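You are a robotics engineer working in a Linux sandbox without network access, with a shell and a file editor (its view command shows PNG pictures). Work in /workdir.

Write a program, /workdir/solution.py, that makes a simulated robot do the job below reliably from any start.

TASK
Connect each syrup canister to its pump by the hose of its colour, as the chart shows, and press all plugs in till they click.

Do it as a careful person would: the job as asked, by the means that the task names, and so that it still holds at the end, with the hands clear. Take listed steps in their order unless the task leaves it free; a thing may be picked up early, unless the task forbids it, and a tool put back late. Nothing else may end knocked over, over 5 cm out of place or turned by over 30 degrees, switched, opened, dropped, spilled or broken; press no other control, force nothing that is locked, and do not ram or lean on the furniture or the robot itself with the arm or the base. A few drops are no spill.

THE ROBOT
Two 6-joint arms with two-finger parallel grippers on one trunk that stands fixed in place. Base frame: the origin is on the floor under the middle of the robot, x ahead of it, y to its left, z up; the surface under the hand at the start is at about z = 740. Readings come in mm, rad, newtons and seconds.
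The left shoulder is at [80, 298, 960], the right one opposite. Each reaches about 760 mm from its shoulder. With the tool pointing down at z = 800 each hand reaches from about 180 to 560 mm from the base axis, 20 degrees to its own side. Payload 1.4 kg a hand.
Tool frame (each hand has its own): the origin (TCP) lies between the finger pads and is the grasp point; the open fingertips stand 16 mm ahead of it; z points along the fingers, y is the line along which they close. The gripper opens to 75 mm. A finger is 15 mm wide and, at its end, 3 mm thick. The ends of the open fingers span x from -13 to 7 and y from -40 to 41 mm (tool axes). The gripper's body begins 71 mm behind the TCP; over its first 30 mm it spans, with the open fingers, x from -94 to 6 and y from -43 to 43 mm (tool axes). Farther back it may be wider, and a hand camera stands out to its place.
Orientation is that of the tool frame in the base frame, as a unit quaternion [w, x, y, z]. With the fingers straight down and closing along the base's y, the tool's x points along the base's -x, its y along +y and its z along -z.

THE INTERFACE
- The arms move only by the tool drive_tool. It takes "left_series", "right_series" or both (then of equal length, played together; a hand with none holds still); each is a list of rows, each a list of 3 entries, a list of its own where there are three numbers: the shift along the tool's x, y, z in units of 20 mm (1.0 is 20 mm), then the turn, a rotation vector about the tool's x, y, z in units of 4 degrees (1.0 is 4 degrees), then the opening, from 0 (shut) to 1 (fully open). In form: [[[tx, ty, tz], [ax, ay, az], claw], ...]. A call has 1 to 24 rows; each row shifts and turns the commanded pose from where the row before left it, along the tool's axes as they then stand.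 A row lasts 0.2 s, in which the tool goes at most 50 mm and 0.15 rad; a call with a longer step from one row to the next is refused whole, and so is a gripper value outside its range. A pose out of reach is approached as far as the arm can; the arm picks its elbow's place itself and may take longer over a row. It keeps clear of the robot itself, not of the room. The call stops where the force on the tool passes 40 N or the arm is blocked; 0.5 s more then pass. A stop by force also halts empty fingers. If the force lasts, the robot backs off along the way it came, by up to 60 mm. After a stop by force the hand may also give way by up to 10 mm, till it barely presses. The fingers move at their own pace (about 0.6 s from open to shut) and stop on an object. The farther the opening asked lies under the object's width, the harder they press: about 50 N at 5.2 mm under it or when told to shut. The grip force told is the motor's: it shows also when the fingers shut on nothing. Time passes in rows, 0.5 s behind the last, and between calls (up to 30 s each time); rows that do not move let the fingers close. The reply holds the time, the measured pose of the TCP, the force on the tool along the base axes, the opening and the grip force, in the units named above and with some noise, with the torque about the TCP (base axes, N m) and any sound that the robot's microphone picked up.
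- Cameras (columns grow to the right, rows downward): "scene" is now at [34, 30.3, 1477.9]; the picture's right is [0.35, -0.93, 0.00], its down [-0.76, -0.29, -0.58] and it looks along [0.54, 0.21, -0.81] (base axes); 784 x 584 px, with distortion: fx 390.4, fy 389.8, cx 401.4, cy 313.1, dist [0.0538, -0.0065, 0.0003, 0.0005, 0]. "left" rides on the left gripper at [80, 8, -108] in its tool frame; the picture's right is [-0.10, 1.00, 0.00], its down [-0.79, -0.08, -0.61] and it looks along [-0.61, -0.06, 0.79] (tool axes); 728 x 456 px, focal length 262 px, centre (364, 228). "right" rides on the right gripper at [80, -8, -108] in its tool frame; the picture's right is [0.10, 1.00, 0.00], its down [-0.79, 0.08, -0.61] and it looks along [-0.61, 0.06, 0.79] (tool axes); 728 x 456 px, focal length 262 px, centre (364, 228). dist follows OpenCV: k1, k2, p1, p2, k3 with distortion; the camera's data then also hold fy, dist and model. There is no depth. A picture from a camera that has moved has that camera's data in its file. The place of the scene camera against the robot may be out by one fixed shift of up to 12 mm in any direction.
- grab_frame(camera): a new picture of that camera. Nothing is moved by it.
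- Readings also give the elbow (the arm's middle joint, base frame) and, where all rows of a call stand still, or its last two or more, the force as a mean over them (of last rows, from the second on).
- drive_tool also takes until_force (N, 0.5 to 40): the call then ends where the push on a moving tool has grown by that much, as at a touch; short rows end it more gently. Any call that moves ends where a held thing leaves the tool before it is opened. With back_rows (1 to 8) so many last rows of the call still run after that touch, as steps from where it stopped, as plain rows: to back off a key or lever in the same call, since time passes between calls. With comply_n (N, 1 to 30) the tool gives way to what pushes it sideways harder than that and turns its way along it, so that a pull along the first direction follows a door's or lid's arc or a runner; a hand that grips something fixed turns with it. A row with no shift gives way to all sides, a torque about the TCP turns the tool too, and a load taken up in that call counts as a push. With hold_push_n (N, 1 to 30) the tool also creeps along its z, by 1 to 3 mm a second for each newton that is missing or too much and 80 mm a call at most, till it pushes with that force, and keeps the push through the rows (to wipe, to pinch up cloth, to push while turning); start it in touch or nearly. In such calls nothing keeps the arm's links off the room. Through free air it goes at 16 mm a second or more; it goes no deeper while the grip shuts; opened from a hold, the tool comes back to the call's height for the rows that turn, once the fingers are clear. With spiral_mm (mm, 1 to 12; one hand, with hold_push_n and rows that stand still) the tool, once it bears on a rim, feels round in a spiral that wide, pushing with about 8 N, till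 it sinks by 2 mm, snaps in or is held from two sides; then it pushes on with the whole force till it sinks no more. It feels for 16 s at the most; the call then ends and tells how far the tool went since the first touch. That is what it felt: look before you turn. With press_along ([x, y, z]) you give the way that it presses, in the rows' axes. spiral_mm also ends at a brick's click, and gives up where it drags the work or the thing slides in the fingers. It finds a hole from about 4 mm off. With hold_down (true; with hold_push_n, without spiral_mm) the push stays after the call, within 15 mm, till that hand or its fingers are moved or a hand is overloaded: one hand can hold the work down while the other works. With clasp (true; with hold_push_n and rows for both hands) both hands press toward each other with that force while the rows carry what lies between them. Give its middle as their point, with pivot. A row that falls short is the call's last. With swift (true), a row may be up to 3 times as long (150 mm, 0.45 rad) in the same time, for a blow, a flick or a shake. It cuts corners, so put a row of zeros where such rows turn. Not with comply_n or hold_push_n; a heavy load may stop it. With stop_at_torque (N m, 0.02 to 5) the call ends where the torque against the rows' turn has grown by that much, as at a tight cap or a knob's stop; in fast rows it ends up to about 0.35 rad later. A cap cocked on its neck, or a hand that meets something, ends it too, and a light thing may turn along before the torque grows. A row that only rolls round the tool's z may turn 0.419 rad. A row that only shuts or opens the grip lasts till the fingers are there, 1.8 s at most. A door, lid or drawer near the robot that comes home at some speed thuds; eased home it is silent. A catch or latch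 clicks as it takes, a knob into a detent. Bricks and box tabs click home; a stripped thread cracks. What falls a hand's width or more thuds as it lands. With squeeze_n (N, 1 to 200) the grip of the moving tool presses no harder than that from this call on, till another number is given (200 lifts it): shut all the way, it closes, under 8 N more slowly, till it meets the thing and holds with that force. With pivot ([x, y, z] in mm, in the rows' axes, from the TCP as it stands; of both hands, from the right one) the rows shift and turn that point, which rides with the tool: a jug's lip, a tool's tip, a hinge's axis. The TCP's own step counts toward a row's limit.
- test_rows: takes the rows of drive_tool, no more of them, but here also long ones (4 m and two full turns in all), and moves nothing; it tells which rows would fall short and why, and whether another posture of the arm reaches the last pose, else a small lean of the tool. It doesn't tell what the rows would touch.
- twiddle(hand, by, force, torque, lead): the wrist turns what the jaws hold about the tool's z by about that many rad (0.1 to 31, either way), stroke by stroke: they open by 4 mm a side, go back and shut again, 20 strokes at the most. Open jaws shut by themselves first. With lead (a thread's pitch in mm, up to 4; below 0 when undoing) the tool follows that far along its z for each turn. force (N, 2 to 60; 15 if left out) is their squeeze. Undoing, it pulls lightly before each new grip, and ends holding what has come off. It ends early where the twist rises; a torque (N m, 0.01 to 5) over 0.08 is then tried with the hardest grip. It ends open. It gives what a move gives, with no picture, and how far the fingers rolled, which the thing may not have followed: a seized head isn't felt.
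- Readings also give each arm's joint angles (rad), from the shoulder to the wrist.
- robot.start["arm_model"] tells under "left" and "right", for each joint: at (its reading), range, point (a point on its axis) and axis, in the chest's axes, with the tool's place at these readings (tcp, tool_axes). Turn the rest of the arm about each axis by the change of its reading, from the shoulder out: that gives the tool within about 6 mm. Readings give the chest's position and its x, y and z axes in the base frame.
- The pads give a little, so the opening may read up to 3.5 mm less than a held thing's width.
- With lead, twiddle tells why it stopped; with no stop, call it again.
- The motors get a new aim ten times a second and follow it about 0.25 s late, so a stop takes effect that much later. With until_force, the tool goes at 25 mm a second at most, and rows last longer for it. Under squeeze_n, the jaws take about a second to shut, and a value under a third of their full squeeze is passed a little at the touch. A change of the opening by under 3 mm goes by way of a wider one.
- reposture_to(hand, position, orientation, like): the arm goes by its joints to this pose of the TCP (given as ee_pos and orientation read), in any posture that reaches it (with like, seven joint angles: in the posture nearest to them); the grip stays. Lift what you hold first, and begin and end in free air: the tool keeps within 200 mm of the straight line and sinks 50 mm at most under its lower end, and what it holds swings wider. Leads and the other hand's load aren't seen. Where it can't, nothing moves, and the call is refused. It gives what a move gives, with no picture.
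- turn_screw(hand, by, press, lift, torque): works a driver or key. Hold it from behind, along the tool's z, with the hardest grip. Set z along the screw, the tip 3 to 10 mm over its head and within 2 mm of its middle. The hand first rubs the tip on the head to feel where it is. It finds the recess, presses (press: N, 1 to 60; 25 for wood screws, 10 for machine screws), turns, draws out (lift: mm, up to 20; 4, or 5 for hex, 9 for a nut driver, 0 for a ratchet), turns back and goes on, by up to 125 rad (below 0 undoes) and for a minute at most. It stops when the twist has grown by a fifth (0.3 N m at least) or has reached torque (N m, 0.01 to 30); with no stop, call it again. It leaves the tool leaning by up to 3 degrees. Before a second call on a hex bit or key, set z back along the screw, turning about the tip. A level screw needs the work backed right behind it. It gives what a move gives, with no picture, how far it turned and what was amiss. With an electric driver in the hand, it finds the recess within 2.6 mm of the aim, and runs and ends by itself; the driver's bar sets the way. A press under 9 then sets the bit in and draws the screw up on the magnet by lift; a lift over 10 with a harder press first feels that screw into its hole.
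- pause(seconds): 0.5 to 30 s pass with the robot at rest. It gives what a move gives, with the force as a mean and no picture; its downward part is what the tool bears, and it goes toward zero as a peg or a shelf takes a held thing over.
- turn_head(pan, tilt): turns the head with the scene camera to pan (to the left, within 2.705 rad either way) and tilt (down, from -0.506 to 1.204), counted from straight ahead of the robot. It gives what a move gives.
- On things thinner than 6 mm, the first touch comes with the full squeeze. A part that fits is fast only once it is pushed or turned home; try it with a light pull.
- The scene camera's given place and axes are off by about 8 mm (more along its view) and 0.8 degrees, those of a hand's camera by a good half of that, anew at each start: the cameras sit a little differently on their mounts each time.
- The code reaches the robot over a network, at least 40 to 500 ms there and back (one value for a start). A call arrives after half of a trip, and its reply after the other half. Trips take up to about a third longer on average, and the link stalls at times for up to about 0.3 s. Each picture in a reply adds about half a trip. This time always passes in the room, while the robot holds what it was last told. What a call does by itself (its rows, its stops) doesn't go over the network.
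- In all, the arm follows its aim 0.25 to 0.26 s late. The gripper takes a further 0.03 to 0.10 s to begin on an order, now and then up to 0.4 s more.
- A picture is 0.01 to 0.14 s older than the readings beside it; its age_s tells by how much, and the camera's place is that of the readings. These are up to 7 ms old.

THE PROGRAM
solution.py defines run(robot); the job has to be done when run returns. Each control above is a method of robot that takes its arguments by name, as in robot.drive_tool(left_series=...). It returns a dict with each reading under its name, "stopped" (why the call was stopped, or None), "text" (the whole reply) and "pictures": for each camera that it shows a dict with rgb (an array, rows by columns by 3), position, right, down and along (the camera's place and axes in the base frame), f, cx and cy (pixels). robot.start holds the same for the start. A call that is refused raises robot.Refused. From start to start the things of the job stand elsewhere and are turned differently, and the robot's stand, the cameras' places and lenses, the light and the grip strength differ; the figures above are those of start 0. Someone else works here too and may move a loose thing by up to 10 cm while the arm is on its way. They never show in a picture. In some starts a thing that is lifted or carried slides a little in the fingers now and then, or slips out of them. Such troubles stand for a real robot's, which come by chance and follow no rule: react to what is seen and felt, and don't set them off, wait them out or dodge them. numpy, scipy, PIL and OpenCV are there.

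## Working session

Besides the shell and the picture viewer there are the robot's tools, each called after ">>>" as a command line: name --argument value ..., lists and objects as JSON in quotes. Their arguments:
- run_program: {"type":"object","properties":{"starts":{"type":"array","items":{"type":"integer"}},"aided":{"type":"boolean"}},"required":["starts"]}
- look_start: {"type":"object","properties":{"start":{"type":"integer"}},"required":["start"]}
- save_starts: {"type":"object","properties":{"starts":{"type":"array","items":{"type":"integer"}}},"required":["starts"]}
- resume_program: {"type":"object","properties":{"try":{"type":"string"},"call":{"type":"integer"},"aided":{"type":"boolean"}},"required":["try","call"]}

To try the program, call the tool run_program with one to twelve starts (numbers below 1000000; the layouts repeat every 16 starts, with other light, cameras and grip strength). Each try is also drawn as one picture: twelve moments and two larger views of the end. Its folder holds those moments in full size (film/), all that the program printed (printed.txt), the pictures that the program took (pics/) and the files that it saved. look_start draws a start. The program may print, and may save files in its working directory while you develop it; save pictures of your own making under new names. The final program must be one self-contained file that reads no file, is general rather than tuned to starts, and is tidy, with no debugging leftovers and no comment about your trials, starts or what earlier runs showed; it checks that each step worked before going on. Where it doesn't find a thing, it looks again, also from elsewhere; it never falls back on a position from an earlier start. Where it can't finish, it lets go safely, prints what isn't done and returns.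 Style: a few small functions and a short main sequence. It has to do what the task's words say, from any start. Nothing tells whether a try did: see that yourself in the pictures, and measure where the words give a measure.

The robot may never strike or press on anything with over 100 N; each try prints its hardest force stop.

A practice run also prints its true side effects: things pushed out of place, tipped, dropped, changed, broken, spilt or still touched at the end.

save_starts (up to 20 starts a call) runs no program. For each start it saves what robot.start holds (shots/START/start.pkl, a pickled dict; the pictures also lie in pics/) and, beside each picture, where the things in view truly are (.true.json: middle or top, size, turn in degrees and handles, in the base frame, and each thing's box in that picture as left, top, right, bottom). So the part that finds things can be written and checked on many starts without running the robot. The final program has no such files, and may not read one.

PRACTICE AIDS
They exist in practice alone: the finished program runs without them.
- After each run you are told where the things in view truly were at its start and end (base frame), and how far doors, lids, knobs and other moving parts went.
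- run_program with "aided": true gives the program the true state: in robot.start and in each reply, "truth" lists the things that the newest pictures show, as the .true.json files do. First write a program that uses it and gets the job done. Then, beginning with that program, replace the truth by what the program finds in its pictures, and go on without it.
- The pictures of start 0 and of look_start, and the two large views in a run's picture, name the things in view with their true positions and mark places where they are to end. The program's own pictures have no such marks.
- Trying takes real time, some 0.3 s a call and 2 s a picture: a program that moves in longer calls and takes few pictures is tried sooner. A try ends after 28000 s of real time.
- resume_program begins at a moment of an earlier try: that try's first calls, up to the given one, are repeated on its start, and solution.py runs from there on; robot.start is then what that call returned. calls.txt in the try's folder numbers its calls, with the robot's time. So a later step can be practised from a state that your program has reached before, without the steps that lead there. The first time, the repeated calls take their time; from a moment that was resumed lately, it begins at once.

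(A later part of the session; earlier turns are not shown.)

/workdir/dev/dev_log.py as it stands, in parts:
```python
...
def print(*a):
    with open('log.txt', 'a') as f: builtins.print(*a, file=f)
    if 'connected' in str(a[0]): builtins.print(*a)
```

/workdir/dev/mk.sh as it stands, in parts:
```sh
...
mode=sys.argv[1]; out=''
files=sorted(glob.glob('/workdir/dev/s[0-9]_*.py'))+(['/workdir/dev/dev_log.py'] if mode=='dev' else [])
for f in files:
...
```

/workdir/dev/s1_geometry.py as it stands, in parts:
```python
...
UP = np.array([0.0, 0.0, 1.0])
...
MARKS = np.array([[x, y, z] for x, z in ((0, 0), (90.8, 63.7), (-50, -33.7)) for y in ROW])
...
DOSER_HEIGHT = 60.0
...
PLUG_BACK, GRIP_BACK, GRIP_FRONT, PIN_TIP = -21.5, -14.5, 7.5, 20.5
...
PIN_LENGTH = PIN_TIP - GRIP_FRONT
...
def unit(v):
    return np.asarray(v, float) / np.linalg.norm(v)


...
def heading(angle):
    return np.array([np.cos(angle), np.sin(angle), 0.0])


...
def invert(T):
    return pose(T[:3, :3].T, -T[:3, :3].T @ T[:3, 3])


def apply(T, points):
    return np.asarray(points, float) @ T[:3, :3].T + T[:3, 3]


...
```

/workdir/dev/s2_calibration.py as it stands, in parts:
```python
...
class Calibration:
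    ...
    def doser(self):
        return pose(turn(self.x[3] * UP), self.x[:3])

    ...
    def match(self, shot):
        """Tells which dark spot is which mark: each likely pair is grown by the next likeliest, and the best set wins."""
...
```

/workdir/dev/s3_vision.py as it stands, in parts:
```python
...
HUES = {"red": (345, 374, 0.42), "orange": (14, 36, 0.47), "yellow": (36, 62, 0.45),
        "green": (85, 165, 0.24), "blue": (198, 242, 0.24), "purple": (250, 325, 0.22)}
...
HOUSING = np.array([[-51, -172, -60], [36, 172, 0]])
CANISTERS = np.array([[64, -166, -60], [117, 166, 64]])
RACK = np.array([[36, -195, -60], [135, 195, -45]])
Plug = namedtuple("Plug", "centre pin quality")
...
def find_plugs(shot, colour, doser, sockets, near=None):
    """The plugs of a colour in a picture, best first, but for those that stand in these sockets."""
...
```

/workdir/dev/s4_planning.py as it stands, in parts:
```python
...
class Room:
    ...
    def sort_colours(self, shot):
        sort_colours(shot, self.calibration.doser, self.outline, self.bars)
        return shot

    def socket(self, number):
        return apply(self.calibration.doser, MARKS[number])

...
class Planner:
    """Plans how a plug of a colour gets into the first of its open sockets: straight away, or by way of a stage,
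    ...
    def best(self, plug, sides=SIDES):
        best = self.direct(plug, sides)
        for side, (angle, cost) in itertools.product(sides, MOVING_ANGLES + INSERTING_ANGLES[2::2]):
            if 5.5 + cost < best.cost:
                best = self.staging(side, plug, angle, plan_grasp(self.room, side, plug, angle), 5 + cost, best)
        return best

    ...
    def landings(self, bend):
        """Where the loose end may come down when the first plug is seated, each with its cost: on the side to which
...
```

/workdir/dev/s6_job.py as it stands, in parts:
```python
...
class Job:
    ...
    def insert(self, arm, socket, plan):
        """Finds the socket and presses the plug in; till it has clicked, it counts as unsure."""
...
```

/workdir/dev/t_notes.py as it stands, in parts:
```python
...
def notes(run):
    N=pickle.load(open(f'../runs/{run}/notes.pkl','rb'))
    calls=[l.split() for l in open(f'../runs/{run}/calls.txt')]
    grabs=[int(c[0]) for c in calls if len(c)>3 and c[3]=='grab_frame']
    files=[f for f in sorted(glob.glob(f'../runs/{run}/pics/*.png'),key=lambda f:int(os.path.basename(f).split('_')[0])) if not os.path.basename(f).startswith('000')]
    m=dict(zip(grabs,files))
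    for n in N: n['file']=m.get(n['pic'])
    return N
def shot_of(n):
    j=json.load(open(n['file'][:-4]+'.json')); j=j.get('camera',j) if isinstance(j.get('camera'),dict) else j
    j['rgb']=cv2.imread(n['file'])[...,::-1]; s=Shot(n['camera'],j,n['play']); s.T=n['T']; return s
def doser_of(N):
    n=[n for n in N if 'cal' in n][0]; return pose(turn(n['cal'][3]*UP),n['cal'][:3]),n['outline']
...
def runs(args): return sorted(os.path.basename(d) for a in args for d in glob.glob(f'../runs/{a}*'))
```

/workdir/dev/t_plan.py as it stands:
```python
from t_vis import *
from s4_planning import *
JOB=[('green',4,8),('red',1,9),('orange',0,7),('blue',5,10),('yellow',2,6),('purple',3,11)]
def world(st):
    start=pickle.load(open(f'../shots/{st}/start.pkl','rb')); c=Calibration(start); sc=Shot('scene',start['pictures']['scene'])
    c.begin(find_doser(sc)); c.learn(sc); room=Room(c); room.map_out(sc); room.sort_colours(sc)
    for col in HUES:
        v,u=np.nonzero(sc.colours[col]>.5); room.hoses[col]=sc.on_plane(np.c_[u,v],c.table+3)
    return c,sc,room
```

View /tmp/m.png

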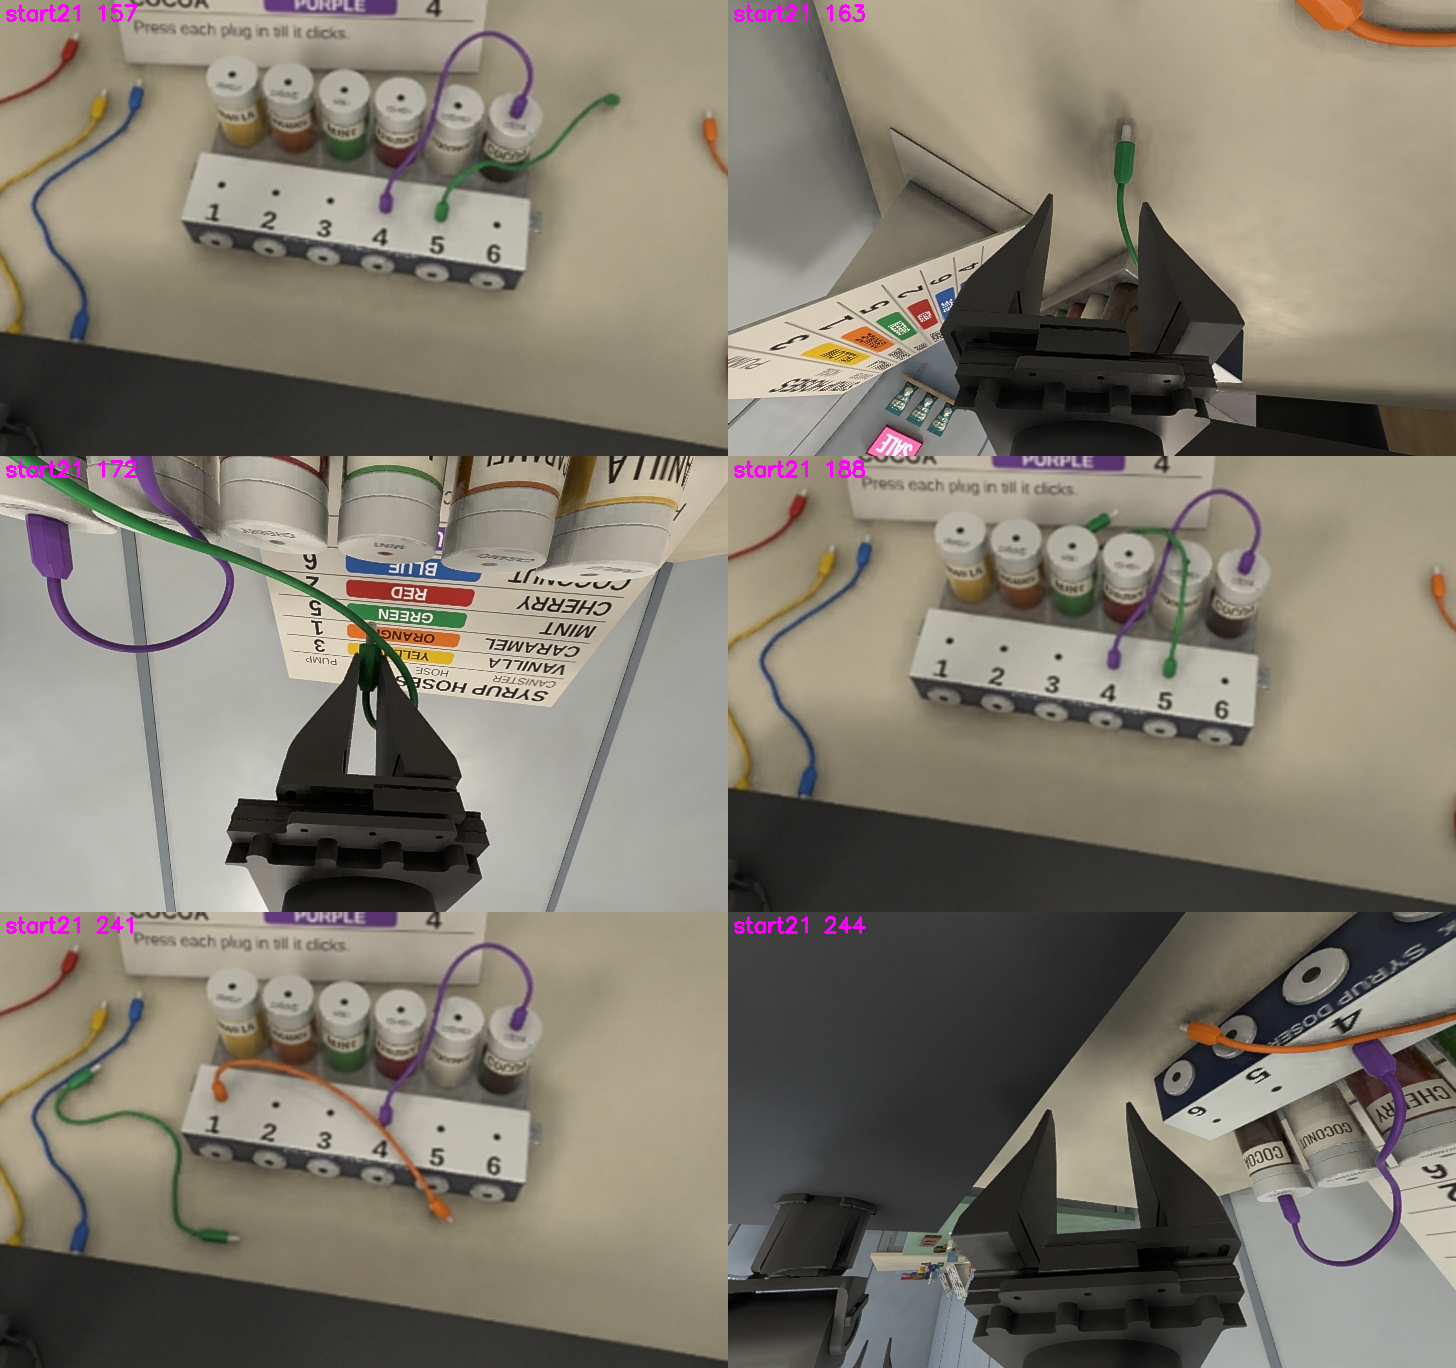

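```bash
cd /workdir/dev; cat > /tmp/a.py <<'E'
import sys; sys.path.insert(0,'/workdir/dev')
from t_plan import *
np.set_printoptions(precision=0,suppress=True,linewidth=200)
for st in range(16):
    try: c,sc,room=world(st)
    except Exception as e: print(st,e); continue
    print(st,c.doser[:3,3],round(np.degrees(np.arctan2(c.doser[1,0],c.doser[0,0])),1),room.socket(0),room.socket(5),np.array(room.outline).round().tolist() if np.size(room.outline)<30 else np.shape(room.outline))
print(HOUSING,CANISTERS,RACK,DOSER_HEIGHT,GRIP_FRONT,PIN_LENGTH)
E
python3 /tmp/a.py; cat s1_geometry.py
```

```text
0 [394. 230. 801.] -0.2 [394. 370. 801.] [393.  90. 801.] (10, 3)
1 [395. 222. 801.] -0.3 [396. 362. 801.] [395.  82. 801.] [[-1.0, 0.0, 863.0], [-1.0, -0.0, 836.0], [-0.0, -1.0, 852.0], [1.0, -0.0, 157.0], [1.0, -0.0, -35.0], [1.0, 0.0, -174.0], [-0.0, 1.0, 401.0]]
2 [405. 120. 799.] 0.0 [405. 260. 799.] [405. -20. 799.] (11, 3)
3 [394. 278. 801.] -0.2 [395. 418. 801.] [393. 138. 801.] (11, 3)
4 [397. 230. 802.] 0.6 [396. 370. 802.] [399.  90. 802.] [[-1.0, -0.0, 867.0], [0.0, -1.0, 855.0], [1.0, -1.0, 228.0], [1.0, -1.0, 100.0], [1.0, 0.0, -186.0], [-0.0, 1.0, 393.0]]
5 [344.  65. 801.] -0.5 [345. 205. 801.] [343. -75. 801.] (12, 3)
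6 [402. -80. 802.] -0.2 [402.  60. 802.] [ 401. -220.  802.] [[-0.0, -1.0, 541.0], [1.0, 0.0, -183.0], [1.0, 1.0, 127.0], [1.0, 1.0, 318.0], [0.0, 1.0, 700.0], [-1.0, 0.0, 868.0]]
7 [468. 226. 801.] -0.6 [470. 366. 801.] [467.  86. 801.] (10, 3)
8 [406.  11. 799.] 0.8 [404. 151. 799.] [ 408. -129.  799.] (12, 3)
9 [341. 180. 800.] 0.3 [341. 320. 800.] [342.  40. 800.] (10, 3)
10 [450. 278. 798.] 0.2 [450. 418. 798.] [451. 138. 798.] [[-1.0, 0.0, 968.0], [-1.0, 0.0, 995.0], [-1.0, -0.0, 940.0], [-0.0, -1.0, 997.0], [-0.0, -1.0, 909.0], [0.0, -1.0, 817.0], [1.0, -0.0, 109.0], [1.0, 0.0, -227.0], [-0.0, 1.0, 348.0]]
11 [440. 227. 800.] 0.1 [440. 367. 800.] [440.  87. 800.] [[-0.0, -1.0, 856.0], [0.0, -1.0, 661.0], [1.0, -1.0, 257.0], [1.0, -0.0, -24.0], [1.0, 0.0, -179.0], [-0.0, 1.0, 398.0], [-1.0, 0.0, 921.0], [-1.0, -0.0, 974.0]]
12 [398. 227. 800.] 0.4 [397. 367. 800.] [399.  87. 800.] [[-1.0, -0.0, 858.0], [0.0, -1.0, 827.0], [0.0, -1.0, 738.0], [1.0, -1.0, 195.0], [1.0, -0.0, -11.0], [1.0, 0.0, -185.0], [-0.0, 1.0, 399.0]]
13 [404.  12. 800.] 0.6 [403. 152. 800.] [ 405. -128.  800.] (10, 3)
14 [402.  74. 801.] 0.7 [401. 214. 801.] [404. -66. 801.] (10, 3)
15 [449. 276. 800.] -0.7 [451. 416. 800.] [448. 136. 800.] [[-0.0, -1.0, 912.0], [1.0, -1.0, 179.0], [1.0, -0.0, -222.0], [0.0, 1.0, 345.0], [-1.0, 0.0, 909.0], [-1.0, -0.0, 937.0]]
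[[ -51 -172  -60]
 [  36  172    0]] [[  64 -166  -60]
 [ 117  166   64]] [[  36 -195  -60]
 [ 135  195  -45]] 60.0 7.5 13.0
"""Connects six syrup canisters to their pumps with the coloured hoses that the chart names.

Lengths are in mm and angles in rad. Poses are 4 x 4 matrices in the base frame.
"""
import functools
import itertools
from collections import namedtuple

import cv2
import numpy as np
from scipy.optimize import least_squares, linear_sum_assignment
from scipy.spatial.transform import Rotation

SIDES = ("left", "right")
UP = np.array([0.0, 0.0, 1.0])

# The doser, in its own frame: the origin lies on its top amid the pump sockets, x away from the robot.
ROW = 56.0 * (2.5 - np.arange(6))
MARKS = np.array([[x, y, z] for x, z in ((0, 0), (90.8, 63.7), (-50, -33.7)) for y in ROW])
MARK_NORMALS = np.array([UP] * 12 + [[-1, 0, 0]] * 6)
DOSER_HEIGHT = 60.0
NOMINAL_TABLE = 740.0

# A plug, along its axis from its middle.
PLUG_BACK, GRIP_BACK, GRIP_FRONT, PIN_TIP = -21.5, -14.5, 7.5, 20.5
GRIP_RADIUS, PIN_RADIUS, HOSE_RADIUS = 6.2, 2.8, 2.5
PIN_LENGTH = PIN_TIP - GRIP_FRONT

STIFFNESS = np.array([80.0, 80, 80, 10, 10, 10])  # of the joints, in N m per rad


class Trouble(Exception):
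    """A step did not work."""


# ---------------------------------------------------------------- geometry

def unit(v):
    return np.asarray(v, float) / np.linalg.norm(v)


def turn(vector):
    return cv2.Rodrigues(np.asarray(vector, float))[0]


def turn_vector(R):
    return Rotation.from_matrix(R).as_rotvec()


def heading(angle):
    return np.array([np.cos(angle), np.sin(angle), 0.0])


def pose(R, p):
    T = np.eye(4)
    T[:3, :3], T[:3, 3] = R, p
    return T


def pose_from_axes(axes, p):
    return pose(Rotation.from_matrix(np.column_stack(axes)).as_matrix(), p)


def frame(z, x, p):
    """The pose at p with its z axis along z and its x axis as near to x as can be."""
    z = unit(z)
    x = unit(x - z * np.dot(x, z))
    return pose(np.column_stack([x, np.cross(z, x), z]), p)


def shifted(T, by):
    return pose(T[:3, :3], T[:3, 3] + by)


def invert(T):
    return pose(T[:3, :3].T, -T[:3, :3].T @ T[:3, 3])


def apply(T, points):
    return np.asarray(points, float) @ T[:3, :3].T + T[:3, 3]


def gap(A, B):
    """The distance and the angle between two poses."""
    cosine = (np.trace(A[:3, :3].T @ B[:3, :3]) - 1) / 2
    return np.linalg.norm(A[:3, 3] - B[:3, 3]), np.arccos(np.clip(cosine, -1, 1))


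class Linkage:
    """The kinematics of one arm."""

    def __init__(self, start, side):
        model, joints = start["arm_model"][side], [0, 1, 3, 4, 5, 6]
        chest = np.array(start["chest position"])
        self.q0 = np.array(model["at"])[joints]
        self.low, self.high = np.array(model["range"])[joints].T
        self.points = np.array(model["point"])[joints] + chest
        self.axes = np.array([unit(a) for a in np.array(model["axis"])[joints]])
        self.tool0 = pose_from_axes(model["tool_axes"], model["tcp"] + chest)
        T, P, A = self.chain(np.array([0, 0, 1, 1, 1, 0]) * np.pi / 2)
        self.sign = A[0, 2].round()
        self.base = np.array([P[0, 0], P[0, 1], P[1, 2]])
        self.shoulder, self.upper = P[1, 0] - P[0, 0], P[2, 2] - P[1, 2]
        self.fore, self.link = (P[3] - P[2])[[0, 2]], P[3, 2] - P[4, 2]
        self.wrist = apply(invert(T), [P[5, 0], P[5, 1], P[4, 2]])

    def chain(self, q):
        """The tool's pose, a point on each joint's axis, and these axes."""
        R, p, points, axes = np.eye(3), np.zeros(3), [], []
        for point, axis, angle in zip(self.points, self.axes, q - self.q0):
            points.append(R @ point + p)
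            axes.append(R @ axis)
            R = R @ turn(axis * angle)
            p = points[-1] - R @ point
        return pose(R, p) @ self.tool0, np.array(points), np.array(axes)

    def tool(self, q):
        return self.chain(q)[0]

    def jacobian(self, q, point):
        """How a point in the tool's frame moves with each joint."""
        T, P, A = self.chain(q)
        return np.cross(A, apply(T, point) - P).T

    def solve(self, T):
        """The joint angles of a tool pose, elbow up, or None if it is too far."""
        W = apply(T, self.wrist) - self.base
        azimuth = np.arctan2(W[1], W[0])
        R = turn(-azimuth * UP) @ T[:3, :3]
        lean, pitch = np.arcsin(np.clip(R[1, 2], -1, 1)), np.arctan2(-R[0, 2], -R[2, 2])
        x = (turn([0, pitch, 0]) @ turn([lean, 0, 0])).T @ R[:, 0]
        out = np.hypot(W[0], W[1]) - self.shoulder + self.link * np.sin(pitch)
        rise, fore = W[2] + self.link * np.cos(pitch), np.hypot(*self.fore)
        cosine = (out ** 2 + rise ** 2 - self.upper ** 2 - fore ** 2) / (2 * self.upper * fore)
        if abs(cosine) > 1:
            return None
        bend = np.arccos(cosine)
        q2 = np.arctan2(out, rise) - np.arctan2(fore * np.sin(bend), self.upper + fore * np.cos(bend))
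        q3 = bend + np.arctan2(self.fore[1], self.fore[0])
        return np.array([self.sign * azimuth, q2, q3, pitch + np.pi - q2 - q3,
                         np.pi / 2 - self.sign * lean, -self.sign * np.arctan2(-x[1], -x[0])])

    def key(self, q):
        """A posture as the TCP's place, the sum of the three pitch joints and the last two angles."""
        return np.r_[self.tool(q)[:3, 3], q[1:4].sum(), q[4:]]

    def key_for(self, T):
        """The key that comes nearest to a tool pose, even if that is out of reach."""
        wrist = apply(T, self.wrist)
        q = self.solve(shifted(T, self.base + 300 * unit((wrist - self.base) * [1, 1, 0]) - wrist))
        return np.r_[T[:3, 3], q[1:4].sum(), np.clip(q[4:], self.low[4:] + 0.15, self.high[4:] - 0.15)]

    def reach(self, q, key):
        """The posture of a key, sought from q on, or None. The wrist pitches only as far as it can, and a place that
        is too far is drawn in."""
        q, point = np.r_[q[:4], key[4:]], key[:3]
        for _ in range(20):
            pitch = key[3] - q[1] - q[2]
            q[3] = np.clip(pitch, self.low[3] + 0.05, self.high[3] - 0.05)
            T, P, A = self.chain(q)
            if q[2] < 0.62:
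                point = point - 10 * unit((point - self.base) * [1, 1, 0])
            elif np.linalg.norm(point - T[:3, 3]) < 1:
                return q
            J = np.cross(A, T[:3, 3] - P).T
            step = np.linalg.lstsq(J[:, :3] - np.outer(J[:, 3], [0, 1, 1]) * (q[3] == pitch), point - T[:3, 3], rcond=None)[0]
            q[:3] += step / max(1, abs(step).max() / 0.3)
            q[2] = max(q[2], 0.6)
        return None

    def margin(self, q):
        """How far the joints stay from their limits and from a straight elbow."""
        return -1.0 if q is None else min((q - self.low).min(), (self.high - q).min(), q[2] - 0.5)

    def give(self, q, held, force):
        """How far the soft joints yield when a held plug presses along its pin. Beyond 9 N it also pushes ahead, which
        relieves the wrist."""
        push = (self.tool(q) @ held)[:3, :3] @ [max(0, force - 9), 0, force]
        return self.jacobian(q, apply(held, PIN_TIP * UP)).T @ push / 1000 / STIFFNESS

    def weight(self, q):
        """A rough figure for the torque of the arm's weight on each joint, in N m."""
        T, P, A = self.chain(q)
        wrist = apply(T, self.wrist)
        centres = np.array([(P[1] + P[2]) / 2, (P[2] + P[3]) / 2, (P[3] + wrist) / 2, wrist, apply(T, [-38, 0, -90])])
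        carried = np.triu(np.ones((6, 6)))[:, 1:] * [1.2, 0.9, 0.45, 0.4, 0.8]
        moment = carried @ centres - carried.sum(1)[:, None] * P
        return (np.cross(moment, -0.00981 * UP) * A).sum(1)
```

```bash
cd /workdir/dev; cat s3_vision.py
```

```text
from s2_calibration import *

# ---------------------------------------------------------------- hoses and plugs in pictures

# Each colour's range of hue in degrees, and the saturation at which a pixel is half covered by it.
HUES = {"red": (345, 374, 0.42), "orange": (14, 36, 0.47), "yellow": (36, 62, 0.45),
        "green": (85, 165, 0.24), "blue": (198, 242, 0.24), "purple": (250, 325, 0.22)}

# Boxes in the doser's frame, as their lowest and highest corners.
HOUSING = np.array([[-51, -172, -60], [36, 172, 0]])
CANISTERS = np.array([[64, -166, -60], [117, 166, 64]])
RACK = np.array([[36, -195, -60], [135, 195, -45]])

Plug = namedtuple("Plug", "centre pin quality")


def sight_hits(shot, pixels, doser, box):
    """The depth at which each line of sight enters a box of the doser, or infinity."""
    origin, rays = apply(invert(doser), shot.T[:3, 3]), shot.rays(pixels) @ doser[:3, :3] + 1e-9
    ends = (box[:, None] - origin) / rays
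    entry = np.maximum(ends.min(0).max(1), 0)
    return np.where(entry < ends.max(0).min(1), entry, np.inf)


def colour_cover(rgb):
    """For each colour, how much of each pixel it covers."""
    hue, saturation, value = cv2.split(cv2.cvtColor(rgb.astype(np.float32), cv2.COLOR_RGB2HSV))
    vivid = np.clip((saturation * value - 12) / 10, 0, 1)
    return {colour: np.clip((saturation - half) / 0.25 + 0.5, 0, 1) * vivid * ((hue - low) % 360 < high - low)
            for colour, (low, high, half) in HUES.items()}


def sort_colours(shot, doser, table_outline, bars):
    """Notes where a picture shows hoses, and where it cannot tell: on dark parts and on other coloured things."""
    shot.colours, shot.unclear = colour_cover(shot.rgb), shot.rgb.max(2) < 75
    for colour, cover in shot.colours.items():
        rows, columns = np.nonzero(cover)
        pixels = np.c_[columns, rows]
        spots = shot.on_plane(pixels, doser[2, 3] - DOSER_HEIGHT)
        other = (room_on_table(table_outline, spots) < -60) | (sight_hits(shot, pixels, doser, bars) < np.inf)
        for box in (CANISTERS, HOUSING - [[0, 0, 0], [0, 0, 1]])[:2 if colour == "blue" else 1]:
            other |= sight_hits(shot, pixels, doser, box + [[-2], [2]]) < np.inf
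        shot.unclear[rows, columns] |= other | (cover[rows, columns] > 0.3)
        cover[rows[other], columns[other]] = 0


def find_table(shot, doser):
    """The table top's edges, as rows (a, b, c) with a x + b y + c the distance inward."""
    x, y = np.mgrid[0:1000:5, -1200:1200:5]
    top = shot.sample(np.stack([x, y, np.full(x.shape, doser[2, 3] - DOSER_HEIGHT)], -1)) + 1.0
    ahead = (abs(x - doser[0, 3] + 100) < 30) & (abs(y - doser[1, 3]) < 150)
    ratio = top / np.median(top[ahead], axis=0)
    alike = (ratio.min(2) > 0.55) & (np.ptp(ratio, axis=2) < 0.09)
    _, labels = cv2.connectedComponents(cv2.morphologyEx(alike.astype(np.uint8), cv2.MORPH_OPEN, np.ones((3, 3))))
    parts = [k for k in np.unique(labels[(abs(x - doser[0, 3] + 20) < 90) & (abs(y - doser[1, 3]) < 400)]) if k]
    surface = np.isin(labels, parts)
    corners = cv2.convexHull(np.c_[x[surface], y[surface]].astype(np.int32))
    corners = cv2.approxPolyDP(corners, 8, True)[:, 0].astype(float)
    inward = np.array([unit(d) for d in np.roll(corners, -1, 0) - corners]) @ [[0, 1], [-1, 0]]
    return np.c_[inward, -(inward * corners).sum(1)]


def room_on_table(outline, points):
    return (np.asarray(points)[..., :2] @ outline[:, :2].T + outline[:, 2]).min(-1)


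RING = np.array([[np.cos(a), np.sin(a)] for a in np.arange(24) * np.pi / 12])
PLUG_SHAPES = [[(GRIP_FRONT, GRIP_RADIUS), (GRIP_BACK, GRIP_RADIUS), (PLUG_BACK, 3.0)],
               [(PLUG_BACK, HOSE_RADIUS), (PLUG_BACK - 6, HOSE_RADIUS)],
               [(GRIP_FRONT, PIN_RADIUS), (PIN_TIP, PIN_RADIUS)]]


def beyond_outline(shot, centre, pin, pixels):
    """How many pixels each pixel lies outside the coloured part of a plug and the start of its hose."""
    sight = centre + GRIP_FRONT * pin - shot.T[:3, 3]
    across = unit(np.cross(pin, sight))
    ring = RING @ [across, np.cross(pin, across)]
    side = unit(np.diff(shot.project([centre, centre + across]), axis=0)[0])
    normals = RING @ [side, [-side[1], side[0]]]
    reach = normals @ pixels.T
    grip, hose, steel = ((reach - (normals @ shot.project(np.vstack([centre + s * pin + r * ring for s, r in shape])).T)
                          .max(1, keepdims=True)).max(0) for shape in PLUG_SHAPES)
    return np.maximum(np.minimum(grip, hose), -steel if sight @ pin < 0 else -np.inf)


def pin_direction(yaw, dip):
    return heading(yaw) * np.cos(dip) - UP * np.sin(dip)


def resting_height(dip):
    """How high a plug's middle is when it touches the table with its pin dipped so far."""
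    return max(s * np.sin(dip) + r * abs(np.cos(dip))
               for s, r in ((PIN_TIP, PIN_RADIUS), (GRIP_FRONT, 6.5), (GRIP_BACK, 6.5)))


class Patch:
    """The pixels of a picture round a plug."""

    def __init__(self, shot, colour, centre):
        self.shot, self.scale = shot, shot.f / max((centre - shot.T[:3, 3]) @ shot.T[:3, 2], 40)
        size = 36 * self.scale * np.linalg.norm(shot.rays(shot.project(centre)))
        self.step = int(size / 28) + 1
        offsets = np.arange(-int(size), int(size) + 1, self.step)
        grid = np.stack(np.meshgrid(offsets, offsets), -1).reshape(-1, 2)
        pixels = (shot.project(centre).astype(int) + grid)[np.hypot(*grid.T) < size]
        pixels = pixels[shot.inside(pixels, 1)]
        at = pixels[:, 1], pixels[:, 0]
        own, unclear, rgb = shot.colours[colour][at], shot.unclear[at], shot.rgb[at].astype(float)
        core, ground = own > 0.7 * own.max(initial=0.1), (own == 0) & ~unclear
        telling = (own > 0.1) | ~unclear
        if core.sum() > 3 and ground.sum() > 3:
            parts = np.linalg.lstsq(np.c_[np.median(rgb[core], 0), np.median(rgb[ground], 0)], rgb.T, rcond=None)[0]
            own = np.clip((parts[0] / np.maximum(parts.sum(0), 0.1) - 0.5) * 1.5 + 0.5, 0, 1)
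        self.pixels, self.cover = pixels[telling], own[telling]

    def outside(self, centre, pin, slip=(0, 0, 0)):
        return beyond_outline(self.shot, centre, pin, self.pixels + np.array(slip[:2]) * self.scale) - slip[2] * self.scale

    def misfit(self, *plug):
        return 0.5 - 0.5 * np.tanh(self.outside(*plug) / (0.7 + 0.3 * self.step)) - self.cover

    def quality(self, *plug):
        """1 where the colour fills the plug's outline and nothing near it, 0 or less where they differ."""
        outside = self.outside(*plug)
        area = 380 * (self.scale / self.step) ** 2
        wrong = (self.misfit(*plug)[outside < 6 * self.scale] ** 2).sum()
        return (self.cover[outside < 0].sum() - wrong) / max((outside < 0).sum(), 0.6 * area)


def fit_plug(shots, colour, guess, table):
    """The plug's pose that best explains its outline in the pictures, resting on the table if they allow that."""
    patches = [Patch(s, colour, guess.centre) for s in shots]
    slips = np.array([[4, 4, 0.8] if s.camera == "scene" and len(shots) > 1 else [0.4, 0.4, 0.4] for s in shots])

    def residuals(x):
        pin, own = pin_direction(*x[3:5]), x[5:].reshape(-1, 3)
        lift = (x[2] - table - resting_height(x[4])) / 0.5
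        rest = lift if len(shots) == 1 else np.sign(lift) * np.sqrt(8 * np.log1p(lift ** 2 / 8))
        lean = np.sign(x[4]) * np.sqrt(2 * np.log1p((x[4] / 0.08) ** 2))
        return np.concatenate([p.misfit(x[:3], pin, s) for p, s in zip(patches, own)] + [(own / slips).ravel(), [rest, lean]])

    x = np.r_[guess.centre, np.arctan2(guess.pin[1], guess.pin[0]), -np.arcsin(guess.pin[2]), np.zeros(slips.size)]
    x = least_squares(residuals, x, x_scale=np.r_[1, 1, 1, 0.08, 0.08, slips.ravel()], max_nfev=25, ftol=1e-4).x
    pin = pin_direction(*x[3:5])
    return Plug(x[:3], pin, np.mean([p.quality(x[:3], pin, s) for p, s in zip(patches, x[5:].reshape(-1, 3))]))


def parallax(plug, eye, other_eye):
    """The sine of the angle round a plug's axis between two lines of sight."""
    return np.linalg.norm(np.cross(*(unit(np.cross(plug.pin, e - plug.centre)) for e in (eye, other_eye))))


def triangulate(shots, plugs):
    """The plug that looks in each of two pictures as the plug found there does."""
    eyes = [shot.T[:3, 3] for shot in shots]
    sights = [unit(plug.centre - eye) for plug, eye in zip(plugs, eyes)]
    across = [np.eye(3) - np.outer(sight, sight) for sight in sights]
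    centre = np.linalg.solve(sum(across) + 0.01 * np.eye(3), sum(A @ eye for A, eye in zip(across, eyes)) + 0.01 * plugs[1].centre)
    pin = np.cross(*(unit(np.cross(sight, plug.pin)) for sight, plug in zip(sights, plugs)))
    return Plug(centre, unit(pin * np.sign(pin @ across[1] @ plugs[1].pin) + 0.05 * plugs[1].pin), 0)


def thick_spots(shot, colour, doser):
    """The pixels at which a hose of this colour is as thick as a plug, each with the height of what lies behind it."""
    mask = cv2.resize(shot.colours[colour], None, fx=2, fy=2) > 0.45
    radius = cv2.distanceTransform(mask.astype(np.uint8), cv2.DIST_L2, 5) / 2
    rows, columns = np.nonzero((radius > 1) & (radius >= cv2.dilate(radius, np.ones((5, 5)))))
    pixels = np.c_[columns, rows] / 2 - 0.25
    depths = np.minimum(shot.depth_at(pixels, doser[2, 3] - DOSER_HEIGHT + 7),
                        sight_hits(shot, pixels, doser, HOUSING + [[0, 0, 0], [0, 0, 7]]))
    grounds, size = shot.T[2, 3] + depths * shot.rays(pixels)[:, 2] - 7, radius[rows, columns] * depths / shot.f
    found = []
    for i in np.argsort(abs(size - 7)):
        if 4.0 < size[i] < 12 and all(np.linalg.norm(pixels[i] - p) > 2.5 * radius[rows[i], columns[i]] for p, _ in found):
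            found.append((pixels[i], grounds[i]))
    return found


def guess_plug(shot, colour, pixel, table):
    """The best fit in one picture of a plug that shows at this pixel."""
    patch, guesses = Patch(shot, colour, shot.on_plane(pixel, table + 10)), []
    for dip in (0, 0.8):
        middle = shot.on_plane(pixel, table + resting_height(dip) + 3.5 * np.sin(dip))
        pins = [pin_direction(yaw, dip) for yaw in np.arange(16) * np.pi / 8]
        costs = [(patch.misfit(middle + 3.5 * pin, pin) ** 2).sum() for pin in pins]
        pin = pins[np.argmin(costs)]
        guesses.append((min(costs) * (1 + dip / 4), Plug(middle + 3.5 * pin, pin, 0)))
    plug = fit_plug([shot], colour, min(guesses, key=lambda g: g[0])[1], table)
    other = fit_plug([shot], colour, flipped(plug, table), table)
    return max(plug, other, key=lambda p: p.quality)


def flipped(plug, table):
    pin = unit(plug.pin * [-1, -1, 0])
    return Plug(np.r_[(plug.centre - 5 * plug.pin + 5 * pin)[:2], table + 6.5], pin, 0)


def find_plugs(shot, colour, doser, sockets, near=None):
    """The plugs of a colour in a picture, best first, but for those that stand in these sockets."""
    spots = thick_spots(shot, colour, doser)
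    for number in sockets:
        standing = apply(doser, MARKS[number] + np.outer(np.linspace(3, 30, 10), UP))
        reach = 9 * shot.f / np.linalg.norm(standing[0] - shot.T[:3, 3])
        spots = [s for s in spots if distances(shot.project(standing), s[0][None]).min() > reach]
    if near is not None:
        spots.sort(key=lambda s: np.linalg.norm(shot.on_plane(s[0], s[1] + 7) - near))
    plugs = []
    for plug in sorted((guess_plug(shot, colour, *spot) for spot in spots[:5]), key=lambda p: -p.quality):
        if plug.quality > 0.45 and all(np.linalg.norm(plug.centre - p.centre) > 20 for p in plugs):
            plugs.append(plug)
    return plugs


def protrusion(shot, colour, place):
    """How much farther along its pin a held plug sticks out than it would at a place: its colour ends there."""
    pin, eye, along = place[:3, 2], shot.T[:3, 3] - place[:3, 3], np.arange(-8, 12, 0.25)
    line = place[:3, 3] + GRIP_RADIUS * unit(eye - pin * (eye @ pin)) + np.outer(GRIP_FRONT + along, pin)
    score = np.cumsum(colour_cover(shot.sample(line[None]))[colour][0] - 0.5)
    return along[score.argmax()] if 0 < score.max() > score[-1] else 0.0


def lies_under(shot, colour):
    """Whether another hose crosses over this one, and so parts its colour in the picture."""
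    _, labels, stats, _ = cv2.connectedComponentsWithStats((shot.colours[colour] > 0.35).astype(np.uint8))
    disc = cv2.getStructuringElement(cv2.MORPH_ELLIPSE, (13, 13))
    near = sum(cv2.dilate((labels == k).astype(np.uint8), disc) for k in np.nonzero(stats[:, 4] > 35)[0][1:])
    return any(((near > 1) & (cover > 0.5)).any() for other, cover in shot.colours.items() if other != colour)


def stands_in(shot, colour, socket, spots):
    """Whether a plug may stand in a socket: it does not if the dark hole shows with none of its colour over it."""
    cover = colour_cover(shot.sample(socket + np.outer(np.linspace(4, 20, 9), UP)[None]))[colour]
    return cover.mean() > 0.4 or np.linalg.norm(spots - shot.project(socket), axis=1).min() > 1.5


# ---------------------------------------------------------------- the chart

CHART_LEAN, BAR_HEIGHTS = np.radians(29), 135.5 - 26.6 * np.arange(6)
LID_NAMES, PUMP_DIGITS = MARKS[6:12] - [14.7, 0, 0], MARKS[:6] - [31, 0, 0]
FLAT = np.array([[0, -1, 0], [-1, 0, 0], [0, 0, -1]])  # the axes of print on the doser's top: along, down and into it


def find_bars(shot, sheet):
    """For each colour, how well a bar of it shows on a sheet, and the pixel at its middle."""
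    x, y = np.meshgrid(np.arange(-270, 271, 1.5), np.arange(-170, 171, 1.5))
    points, bars = apply(sheet, np.stack([x, y, 0 * x], -1)), {}
    for colour, cover in colour_cover(shot.sample(points)).items():
        cover = cv2.GaussianBlur(cover.astype(np.float32), (0, 0), 6, sigmaY=1)
        fill = 2 * cv2.blur(cover, (97, 15)) - 2.2 * cv2.blur(cover, (113, 29))
        bars[colour] = fill.max(), shot.project(points.reshape(-1, 3)[fill.argmax()])
    return bars


def chart_rows(shot, doser):
    """The frame of each colour's row on the chart, from the top: amid its bar, with x along it and y down the sheet."""
    sheets = [doser @ pose(turn(yaw * UP) @ turn([0, CHART_LEAN - np.pi / 2, 0]) @ FLAT, [283, 0, BAR_HEIGHTS.mean()])
              for yaw in np.radians(np.arange(-20, 21))]
    sheet, bars = max(((s, find_bars(shot, s)) for s in sheets), key=lambda o: sum(fill for fill, _ in o[1].values()))
    if min(fill for fill, _ in bars.values()) < 0.3:
        raise Trouble("the chart's coloured bars are not all seen")
    order = sorted(bars, key=lambda colour: -unit(shot.rays(bars[colour][1]))[2])
    return {c: pose(sheet[:3, :3], shot.on_plane(bars[c][1], doser[2, 3] + z)) for c, z in zip(order, BAR_HEIGHTS)}


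def chart_box(rows, doser, low, high, margin):
    """The box in the doser's frame round a rectangle of the sheet, which is counted from the lowest bar."""
    corners = apply(invert(doser) @ list(rows.values())[-1], [[x, y, 0] for x in (low[0], high[0]) for y in (low[1], high[1])])
    return np.array([corners.min(0) - margin, corners.max(0) + margin])


def lettering(shot, T, size, scale=(1, 1)):
    """The dark print round the origin of a frame, in a picture of that size whose pixels are scale mm wide and high."""
    x, y = np.meshgrid(*((np.arange(n) - n / 2) * step for n, step in zip(size, scale)))
    grey = cv2.GaussianBlur(shot.sample(apply(T, np.stack([x, y, 0 * x], -1))).mean(2).astype(np.float32), (0, 0), 0.8)
    ink = 1 - grey / np.maximum(cv2.morphologyEx(grey, cv2.MORPH_CLOSE, np.ones((15, 15))), 1)
    return np.maximum(ink - np.percentile(ink, 15, axis=1, keepdims=True) - 0.02, 0).astype(np.float32)


def likeness(a, b):
    """How well two letterings agree, in outline and in their strokes, where they agree best."""
    def strokes(ink):
        ink = np.pad(ink, ((6, 6), (20, 20)))
        return ink - 0.8 * cv2.GaussianBlur(ink, (0, 0), 4)

    wide = np.pad(strokes(a), ((6, 6), (50, 50)))
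    others = [strokes(cv2.resize(b, None, fx=stretch, fy=1)) for stretch in (0.96, 0.98, 1, 1.02, 1.04)]
    return max(cv2.matchTemplate(wide, other, cv2.TM_CCORR).max() / (np.linalg.norm(wide) * np.linalg.norm(other) + 1e-9) for other in others)


def pair_up(scores):
    """The column that goes with each row, and by how much every other pairing falls behind."""
    def best(barred=None):
        table = scores.copy()
        if barred:
            table[barred] = -1e3
        pairs = linear_sum_assignment(table, maximize=True)
        return table[pairs].sum(), pairs[1]

    total, columns = best()
    return columns, total - max(best(pair)[0] for pair in enumerate(columns))


def compare_digits(shot, rows, doser):
    """How like each row's pump number is to the number before each pump socket."""
    printed = [lettering(shot, doser @ pose(FLAT, p), (40, 28), (0.9, 0.9)) for p in PUMP_DIGITS]
    listed = [lettering(shot, T @ pose(np.eye(3), [116, 0, 0]), (44, 28)) for T in rows.values()]
    return np.array([[likeness(a, b) for b in printed] for a in listed])


def compare_names(shot, rows, doser, close_up, lids):
    """How like each row's syrup is to the name on each of these lids."""
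    printed = [lettering(close_up, doser @ pose(FLAT, p), (150, 26), (0.233, 0.34)) for p in LID_NAMES[lids]]
    listed = [lettering(shot, T @ pose(np.eye(3), [-162, 0, 0]), (152, 26)) for T in rows.values()]
    return np.array([[likeness(a, b) for b in printed] for a in listed])
```

```bash
cd /workdir/dev; cat > t_tight.py <<'E'
from t_plan import *
import s4_planning
from dev_fmt import *
s4_planning.log=lambda *a,**k:None
st=int(sys.argv[1]); c,sc,room=world(st)
c.x[:2]+=np.array([355,70 if st==5 else 180])-c.doser[:2,3]
print(c.doser[:3,3])
for col in HUES: room.hoses[col]=room.hoses[col][:0]
for col,pump,lid in JOB:
    for bend in (1,-1):
        pl=Planner(room,col,[pump,lid]); L=[round(l[0],1) for l in pl.landings(bend)]
        room.seated={pump:col}; on=Planner(room,col,[lid]); out=[]
        s=room.socket(pump)*[1,1,0]+(c.table+15)*UP; t=time.time()
        for a in range(100,141,5):
            o=heading(bend*np.radians(a)); p=on.best(Plug(s+262*o,unit(o-UP),1))
            out.append('%d:%s'%((s+262*o)[0],'-' if p.cost==np.inf else '%s%s%.0f'%(p.side[0],'d' if p.seats else 'S',p.cost)))
        print(col[:3],pump,bend,L,' '.join(out),'%.0fs'%(time.time()-t)); room.seated={}
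E
cat > dev_fmt.py <<'E'
from s4_planning import *
src=open('/workdir/dev/dev_log.py').read()
exec(src[src.index('def fmt'):src.index('def log')])
np.set_printoptions(precision=2, suppress=True, linewidth=220,legacy='1.25')
E
python3 t_tight.py 5
```

```text
[355.    70.   801.43]
gre 4 1 [5.5, 5.5, 6.8, 9.1, 13.8] 308:lS9 286:lS10 264:ld1 243:ld0 223:ld0 203:ld0 185:- 169:- 153:- 7s
gre 4 -1 [0.0, 0.2, 3.8, 6.5, 13.5] 308:rd0 286:rd0 264:rd0 243:rd0 223:rd0 203:rd0 185:rd2 169:- 153:- 4s
red 1 1 [0.2, 0.2, 3.8, 6.4, 13.6] 310:ld0 287:ld0 266:ld0 245:ld0 224:ld0 205:ld0 187:- 170:- 155:- 4s
red 1 -1 [5.5, 5.6, 6.8, 9.1, 13.7] 310:rd3 287:lS11 266:rd1 245:rd0 224:rd0 205:rd0 187:- 170:- 155:- 9s
ora 0 1 [2.9, 0.8, 1.4, 6.5, 11.1] 310:ld0 288:ld0 266:ld0 245:ld0 225:ld0 205:ld1 187:ld9 170:- 155:- 5s
ora 0 -1 [5.5, 5.6, 6.8, 9.1, 13.7] 310:- 288:- 266:rd1 245:rd0 225:rd0 205:rd0 187:- 170:- 155:- 9s
blu 5 1 [5.5, 5.5, 6.8, 9.1, 13.8] 308:- 285:lS12 264:ld1 243:ld0 222:ld0 203:ld1 185:- 168:- 153:- 8s
blu 5 -1 [0.0, 0.3, 3.9, 6.5, 13.5] 308:rd0 285:rd0 264:rd0 243:rd0 222:rd0 203:rd1 185:rd4 168:- 153:- 5s
yel 2 1 [0.0, 0.2, 3.8, 6.5, 13.6] 309:ld0 287:ld0 265:ld0 244:ld0 224:ld0 204:ld0 186:ld4 169:- 154:- 5s
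yel 2 -1 [0.1, 0.3, 3.9, 6.5, 13.6] 309:rd0 287:rd0 265:rd0 244:rd0 224:rd0 204:rd0 186:- 169:- 154:- 6s
pur 3 1 [0.1, 0.2, 3.9, 6.5, 13.6] 309:ld0 286:ld0 265:ld0 244:ld0 223:ld0 204:ld0 186:- 169:- 154:- 5s
pur 3 -1 [0.0, 0.2, 3.8, 6.5, 13.5] 309:rd0 286:rd0 265:rd0 244:rd0 223:rd0 204:rd0 186:rd2 169:- 154:- 5s
```

```bash
cd /workdir/dev; cat t_land.py; cat t_notes.py
```

```text
from t_notes import *
import re
for run in runs(sys.argv[1:]):
    N=notes(run); D,outline=doser_of(N); print(run,D[:2,3].round()); lines=open(f'../runs/{run}/printed.txt').read().split('\n')
    surveys={n['pic']:n for n in N if n['tag']=='survey'}; staged=set(); seated={}; pend=None; land=''
    for l in lines:
        m=re.match(r'\s*(\d+) c(\d+) p(\d+) (\w+) ?(.*)',l)
        if not m: continue
        p,tag,rest=m.groups()[2:]
        if tag=='survey':
            sv=surveys[int(p)]
            if pend:
                col,sock,txt=pend; pend=None; A=apply(D,MARKS[sock])
                T=[np.array(t['centre']) for t in sv['truth'] or [] if t['name']==col+' hose plug' and np.linalg.norm(np.array(t['centre'])-A)>25]
                s=shot_of(sv); sort_colours(s,D,outline)
                if not T: T=[p.centre for p in find_plugs(s,col,D,[sock])][:1]
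                b=apply(invert(D),T[0])-MARKS[sock] if T else None
                print('  ',col.ljust(6),sock,txt,'B',None if b is None else '(%d,%d,%d) r %d dir %d'%(*b[:2],b[2]+60,np.hypot(*b[:2]),np.degrees(np.arctan2(b[1],b[0]))))
        if tag=='CHOSEN': col,sock=rest.split()[:2]; before=sv
        if tag=='landing': land=rest
        if tag=='top': c=np.array(re.search(r'\[([^\]]*)\]',rest).group(1).split(),float); yaw=float(re.search(r'yaw (\S+)',rest).group(1))
        if tag=='revised' and 'Plan' in rest: plan=rest
        if tag=='shut' and 'STAGE' in plan: staged.add(col)
        if tag=='SEATED':
            if col not in seated:
                s=shot_of(before); sort_colours(s,D,outline); H=s.on_plane(np.argwhere(s.colours[col]>.5)[:,::-1],D[2,3]-57)
                L=apply(invert(lying(Plug(c,heading(np.radians(yaw)),1))),H); near=L[(np.linalg.norm(L,axis=1)<170)&(L[:,2]<-60)]
                bump=np.median(near[:,1]) if len(near) else 0; bearing=float(re.search(r'dir (\S+)\)',plan).group(1))
                pend=col,int(sock),'%s yaw %4d bump %4d bearing %3d natural %4d %s'%('S' if col in staged else ' ',yaw,-bump,bearing,bearing-90*np.sign(bump),land)
            seated[col]=1
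from t_ov import *
from s6_job import *
import os
def notes(run):
    N=pickle.load(open(f'../runs/{run}/notes.pkl','rb'))
    calls=[l.split() for l in open(f'../runs/{run}/calls.txt')]
    grabs=[int(c[0]) for c in calls if len(c)>3 and c[3]=='grab_frame']
    files=[f for f in sorted(glob.glob(f'../runs/{run}/pics/*.png'),key=lambda f:int(os.path.basename(f).split('_')[0])) if not os.path.basename(f).startswith('000')]
    m=dict(zip(grabs,files))
    for n in N: n['file']=m.get(n['pic'])
    return N
def shot_of(n):
    j=json.load(open(n['file'][:-4]+'.json')); j=j.get('camera',j) if isinstance(j.get('camera'),dict) else j
    j['rgb']=cv2.imread(n['file'])[...,::-1]; s=Shot(n['camera'],j,n['play']); s.T=n['T']; return s
def doser_of(N):
    n=[n for n in N if 'cal' in n][0]; return pose(turn(n['cal'][3]*UP),n['cal'][:3]),n['outline']
def calib(run,N):
    st=int(run.split('start')[1]); c=Calibration(pickle.load(open(f'../shots/{st%16}/start.pkl','rb'))); c.x=[n for n in N if 'cal' in n][0]['cal'].copy(); return c
def runs(args): return sorted(os.path.basename(d) for a in args for d in glob.glob(f'../runs/{a}*'))
```

```bash
cd /workdir/dev; cat > t_land2.py <<'E'
from t_notes import *
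import re
rows=[]
for run in runs(sys.argv[1:]):
    N=notes(run); D,outline=doser_of(N); lines=open(f'../runs/{run}/printed.txt').read().split('\n')
    surveys={n['pic']:n for n in N if n['tag']=='survey'}; handled=set(); pend=None; land=''
    for l in lines:
        m=re.match(r'\s*(\d+) c(\d+) p(\d+) (\w+) ?(.*)',l)
        if not m: continue
        p,tag,rest=m.groups()[2:]
        if tag=='survey':
            sv=surveys[int(p)]
            if pend:
                col,sock,info=pend; pend=None; A=apply(D,MARKS[sock])
                T=[np.array(t['centre']) for t in sv['truth'] or [] if t['name']==col+' hose plug' and np.linalg.norm(np.array(t['centre'])-A)>25]
                if not T:
                    s=shot_of(sv); sort_colours(s,D,outline); T=[p.centre for p in find_plugs(s,col,D,[sock])][:1]
                b=apply(invert(D),T[0])-MARKS[sock] if T else None
                rows.append((info[0]*(1 if sock<3 else -1)*abs(2.5-sock),run,p,col,sock,*info,b,round(D[0,3])))
        if tag=='CHOSEN': col,sock=rest.split()[:2]; sock=int(sock)
        if tag=='landing' and '[' in rest: land=(int(rest.split()[0]),np.array(re.search(r'\[([^\]]*)\]',rest).group(1).split(),float))
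        if tag=='revised' and 'Plan' in rest: plan=rest
        if tag=='shut' and 'STAGE' in plan or tag=='UNPLUG': handled.add(col if tag=='shut' else rest.split()[0])
        if tag=='SEATED' and sock<6:
            bearing=float(re.search(r'dir (\S+)\)',plan).group(1))
            pend=col,sock,(land[0],land[1],bearing,plan.split()[1][0],col in handled)
for k,run,p,col,sock,bend,key,bearing,side,h,b,x in sorted(rows,key=lambda r:(r[0],-r[6][0])):
    pred=np.degrees(np.arctan2(abs(key[1])+150,key[0]+35))
    print('%4.1f'%k,run[1:3]+run[9:].rjust(3),p.rjust(4),col[:3],sock,'%2d'%bend,side,'H' if h else ' ',x,'key %4d %4d'%(key[0],bend*key[1]),'bear %3d'%(bend*bearing),'pred %d'%pred,None if b is None else 'x %4d z %3d r %d dir %4d stray %d'%(b[0],b[2]+60,np.hypot(*b[:2]),np.degrees(np.arctan2(bend*b[1],b[0])),np.degrees(np.arctan2(bend*b[1],b[0]))%360-pred))
E
python3 t_land2.py 016 019 024
```

```text
Traceback (most recent call last):
  File "/workdir/dev/t_land2.py", line 17, in <module>
    s=shot_of(sv); sort_colours(s,D,outline); T=[p.centre for p in find_plugs(s,col,D,[sock])][:1]
                   ~~~~~~~~~~~~^^^^^^^^^^^^^
TypeError: sort_colours() missing 1 required positional argument: 'bars'
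```

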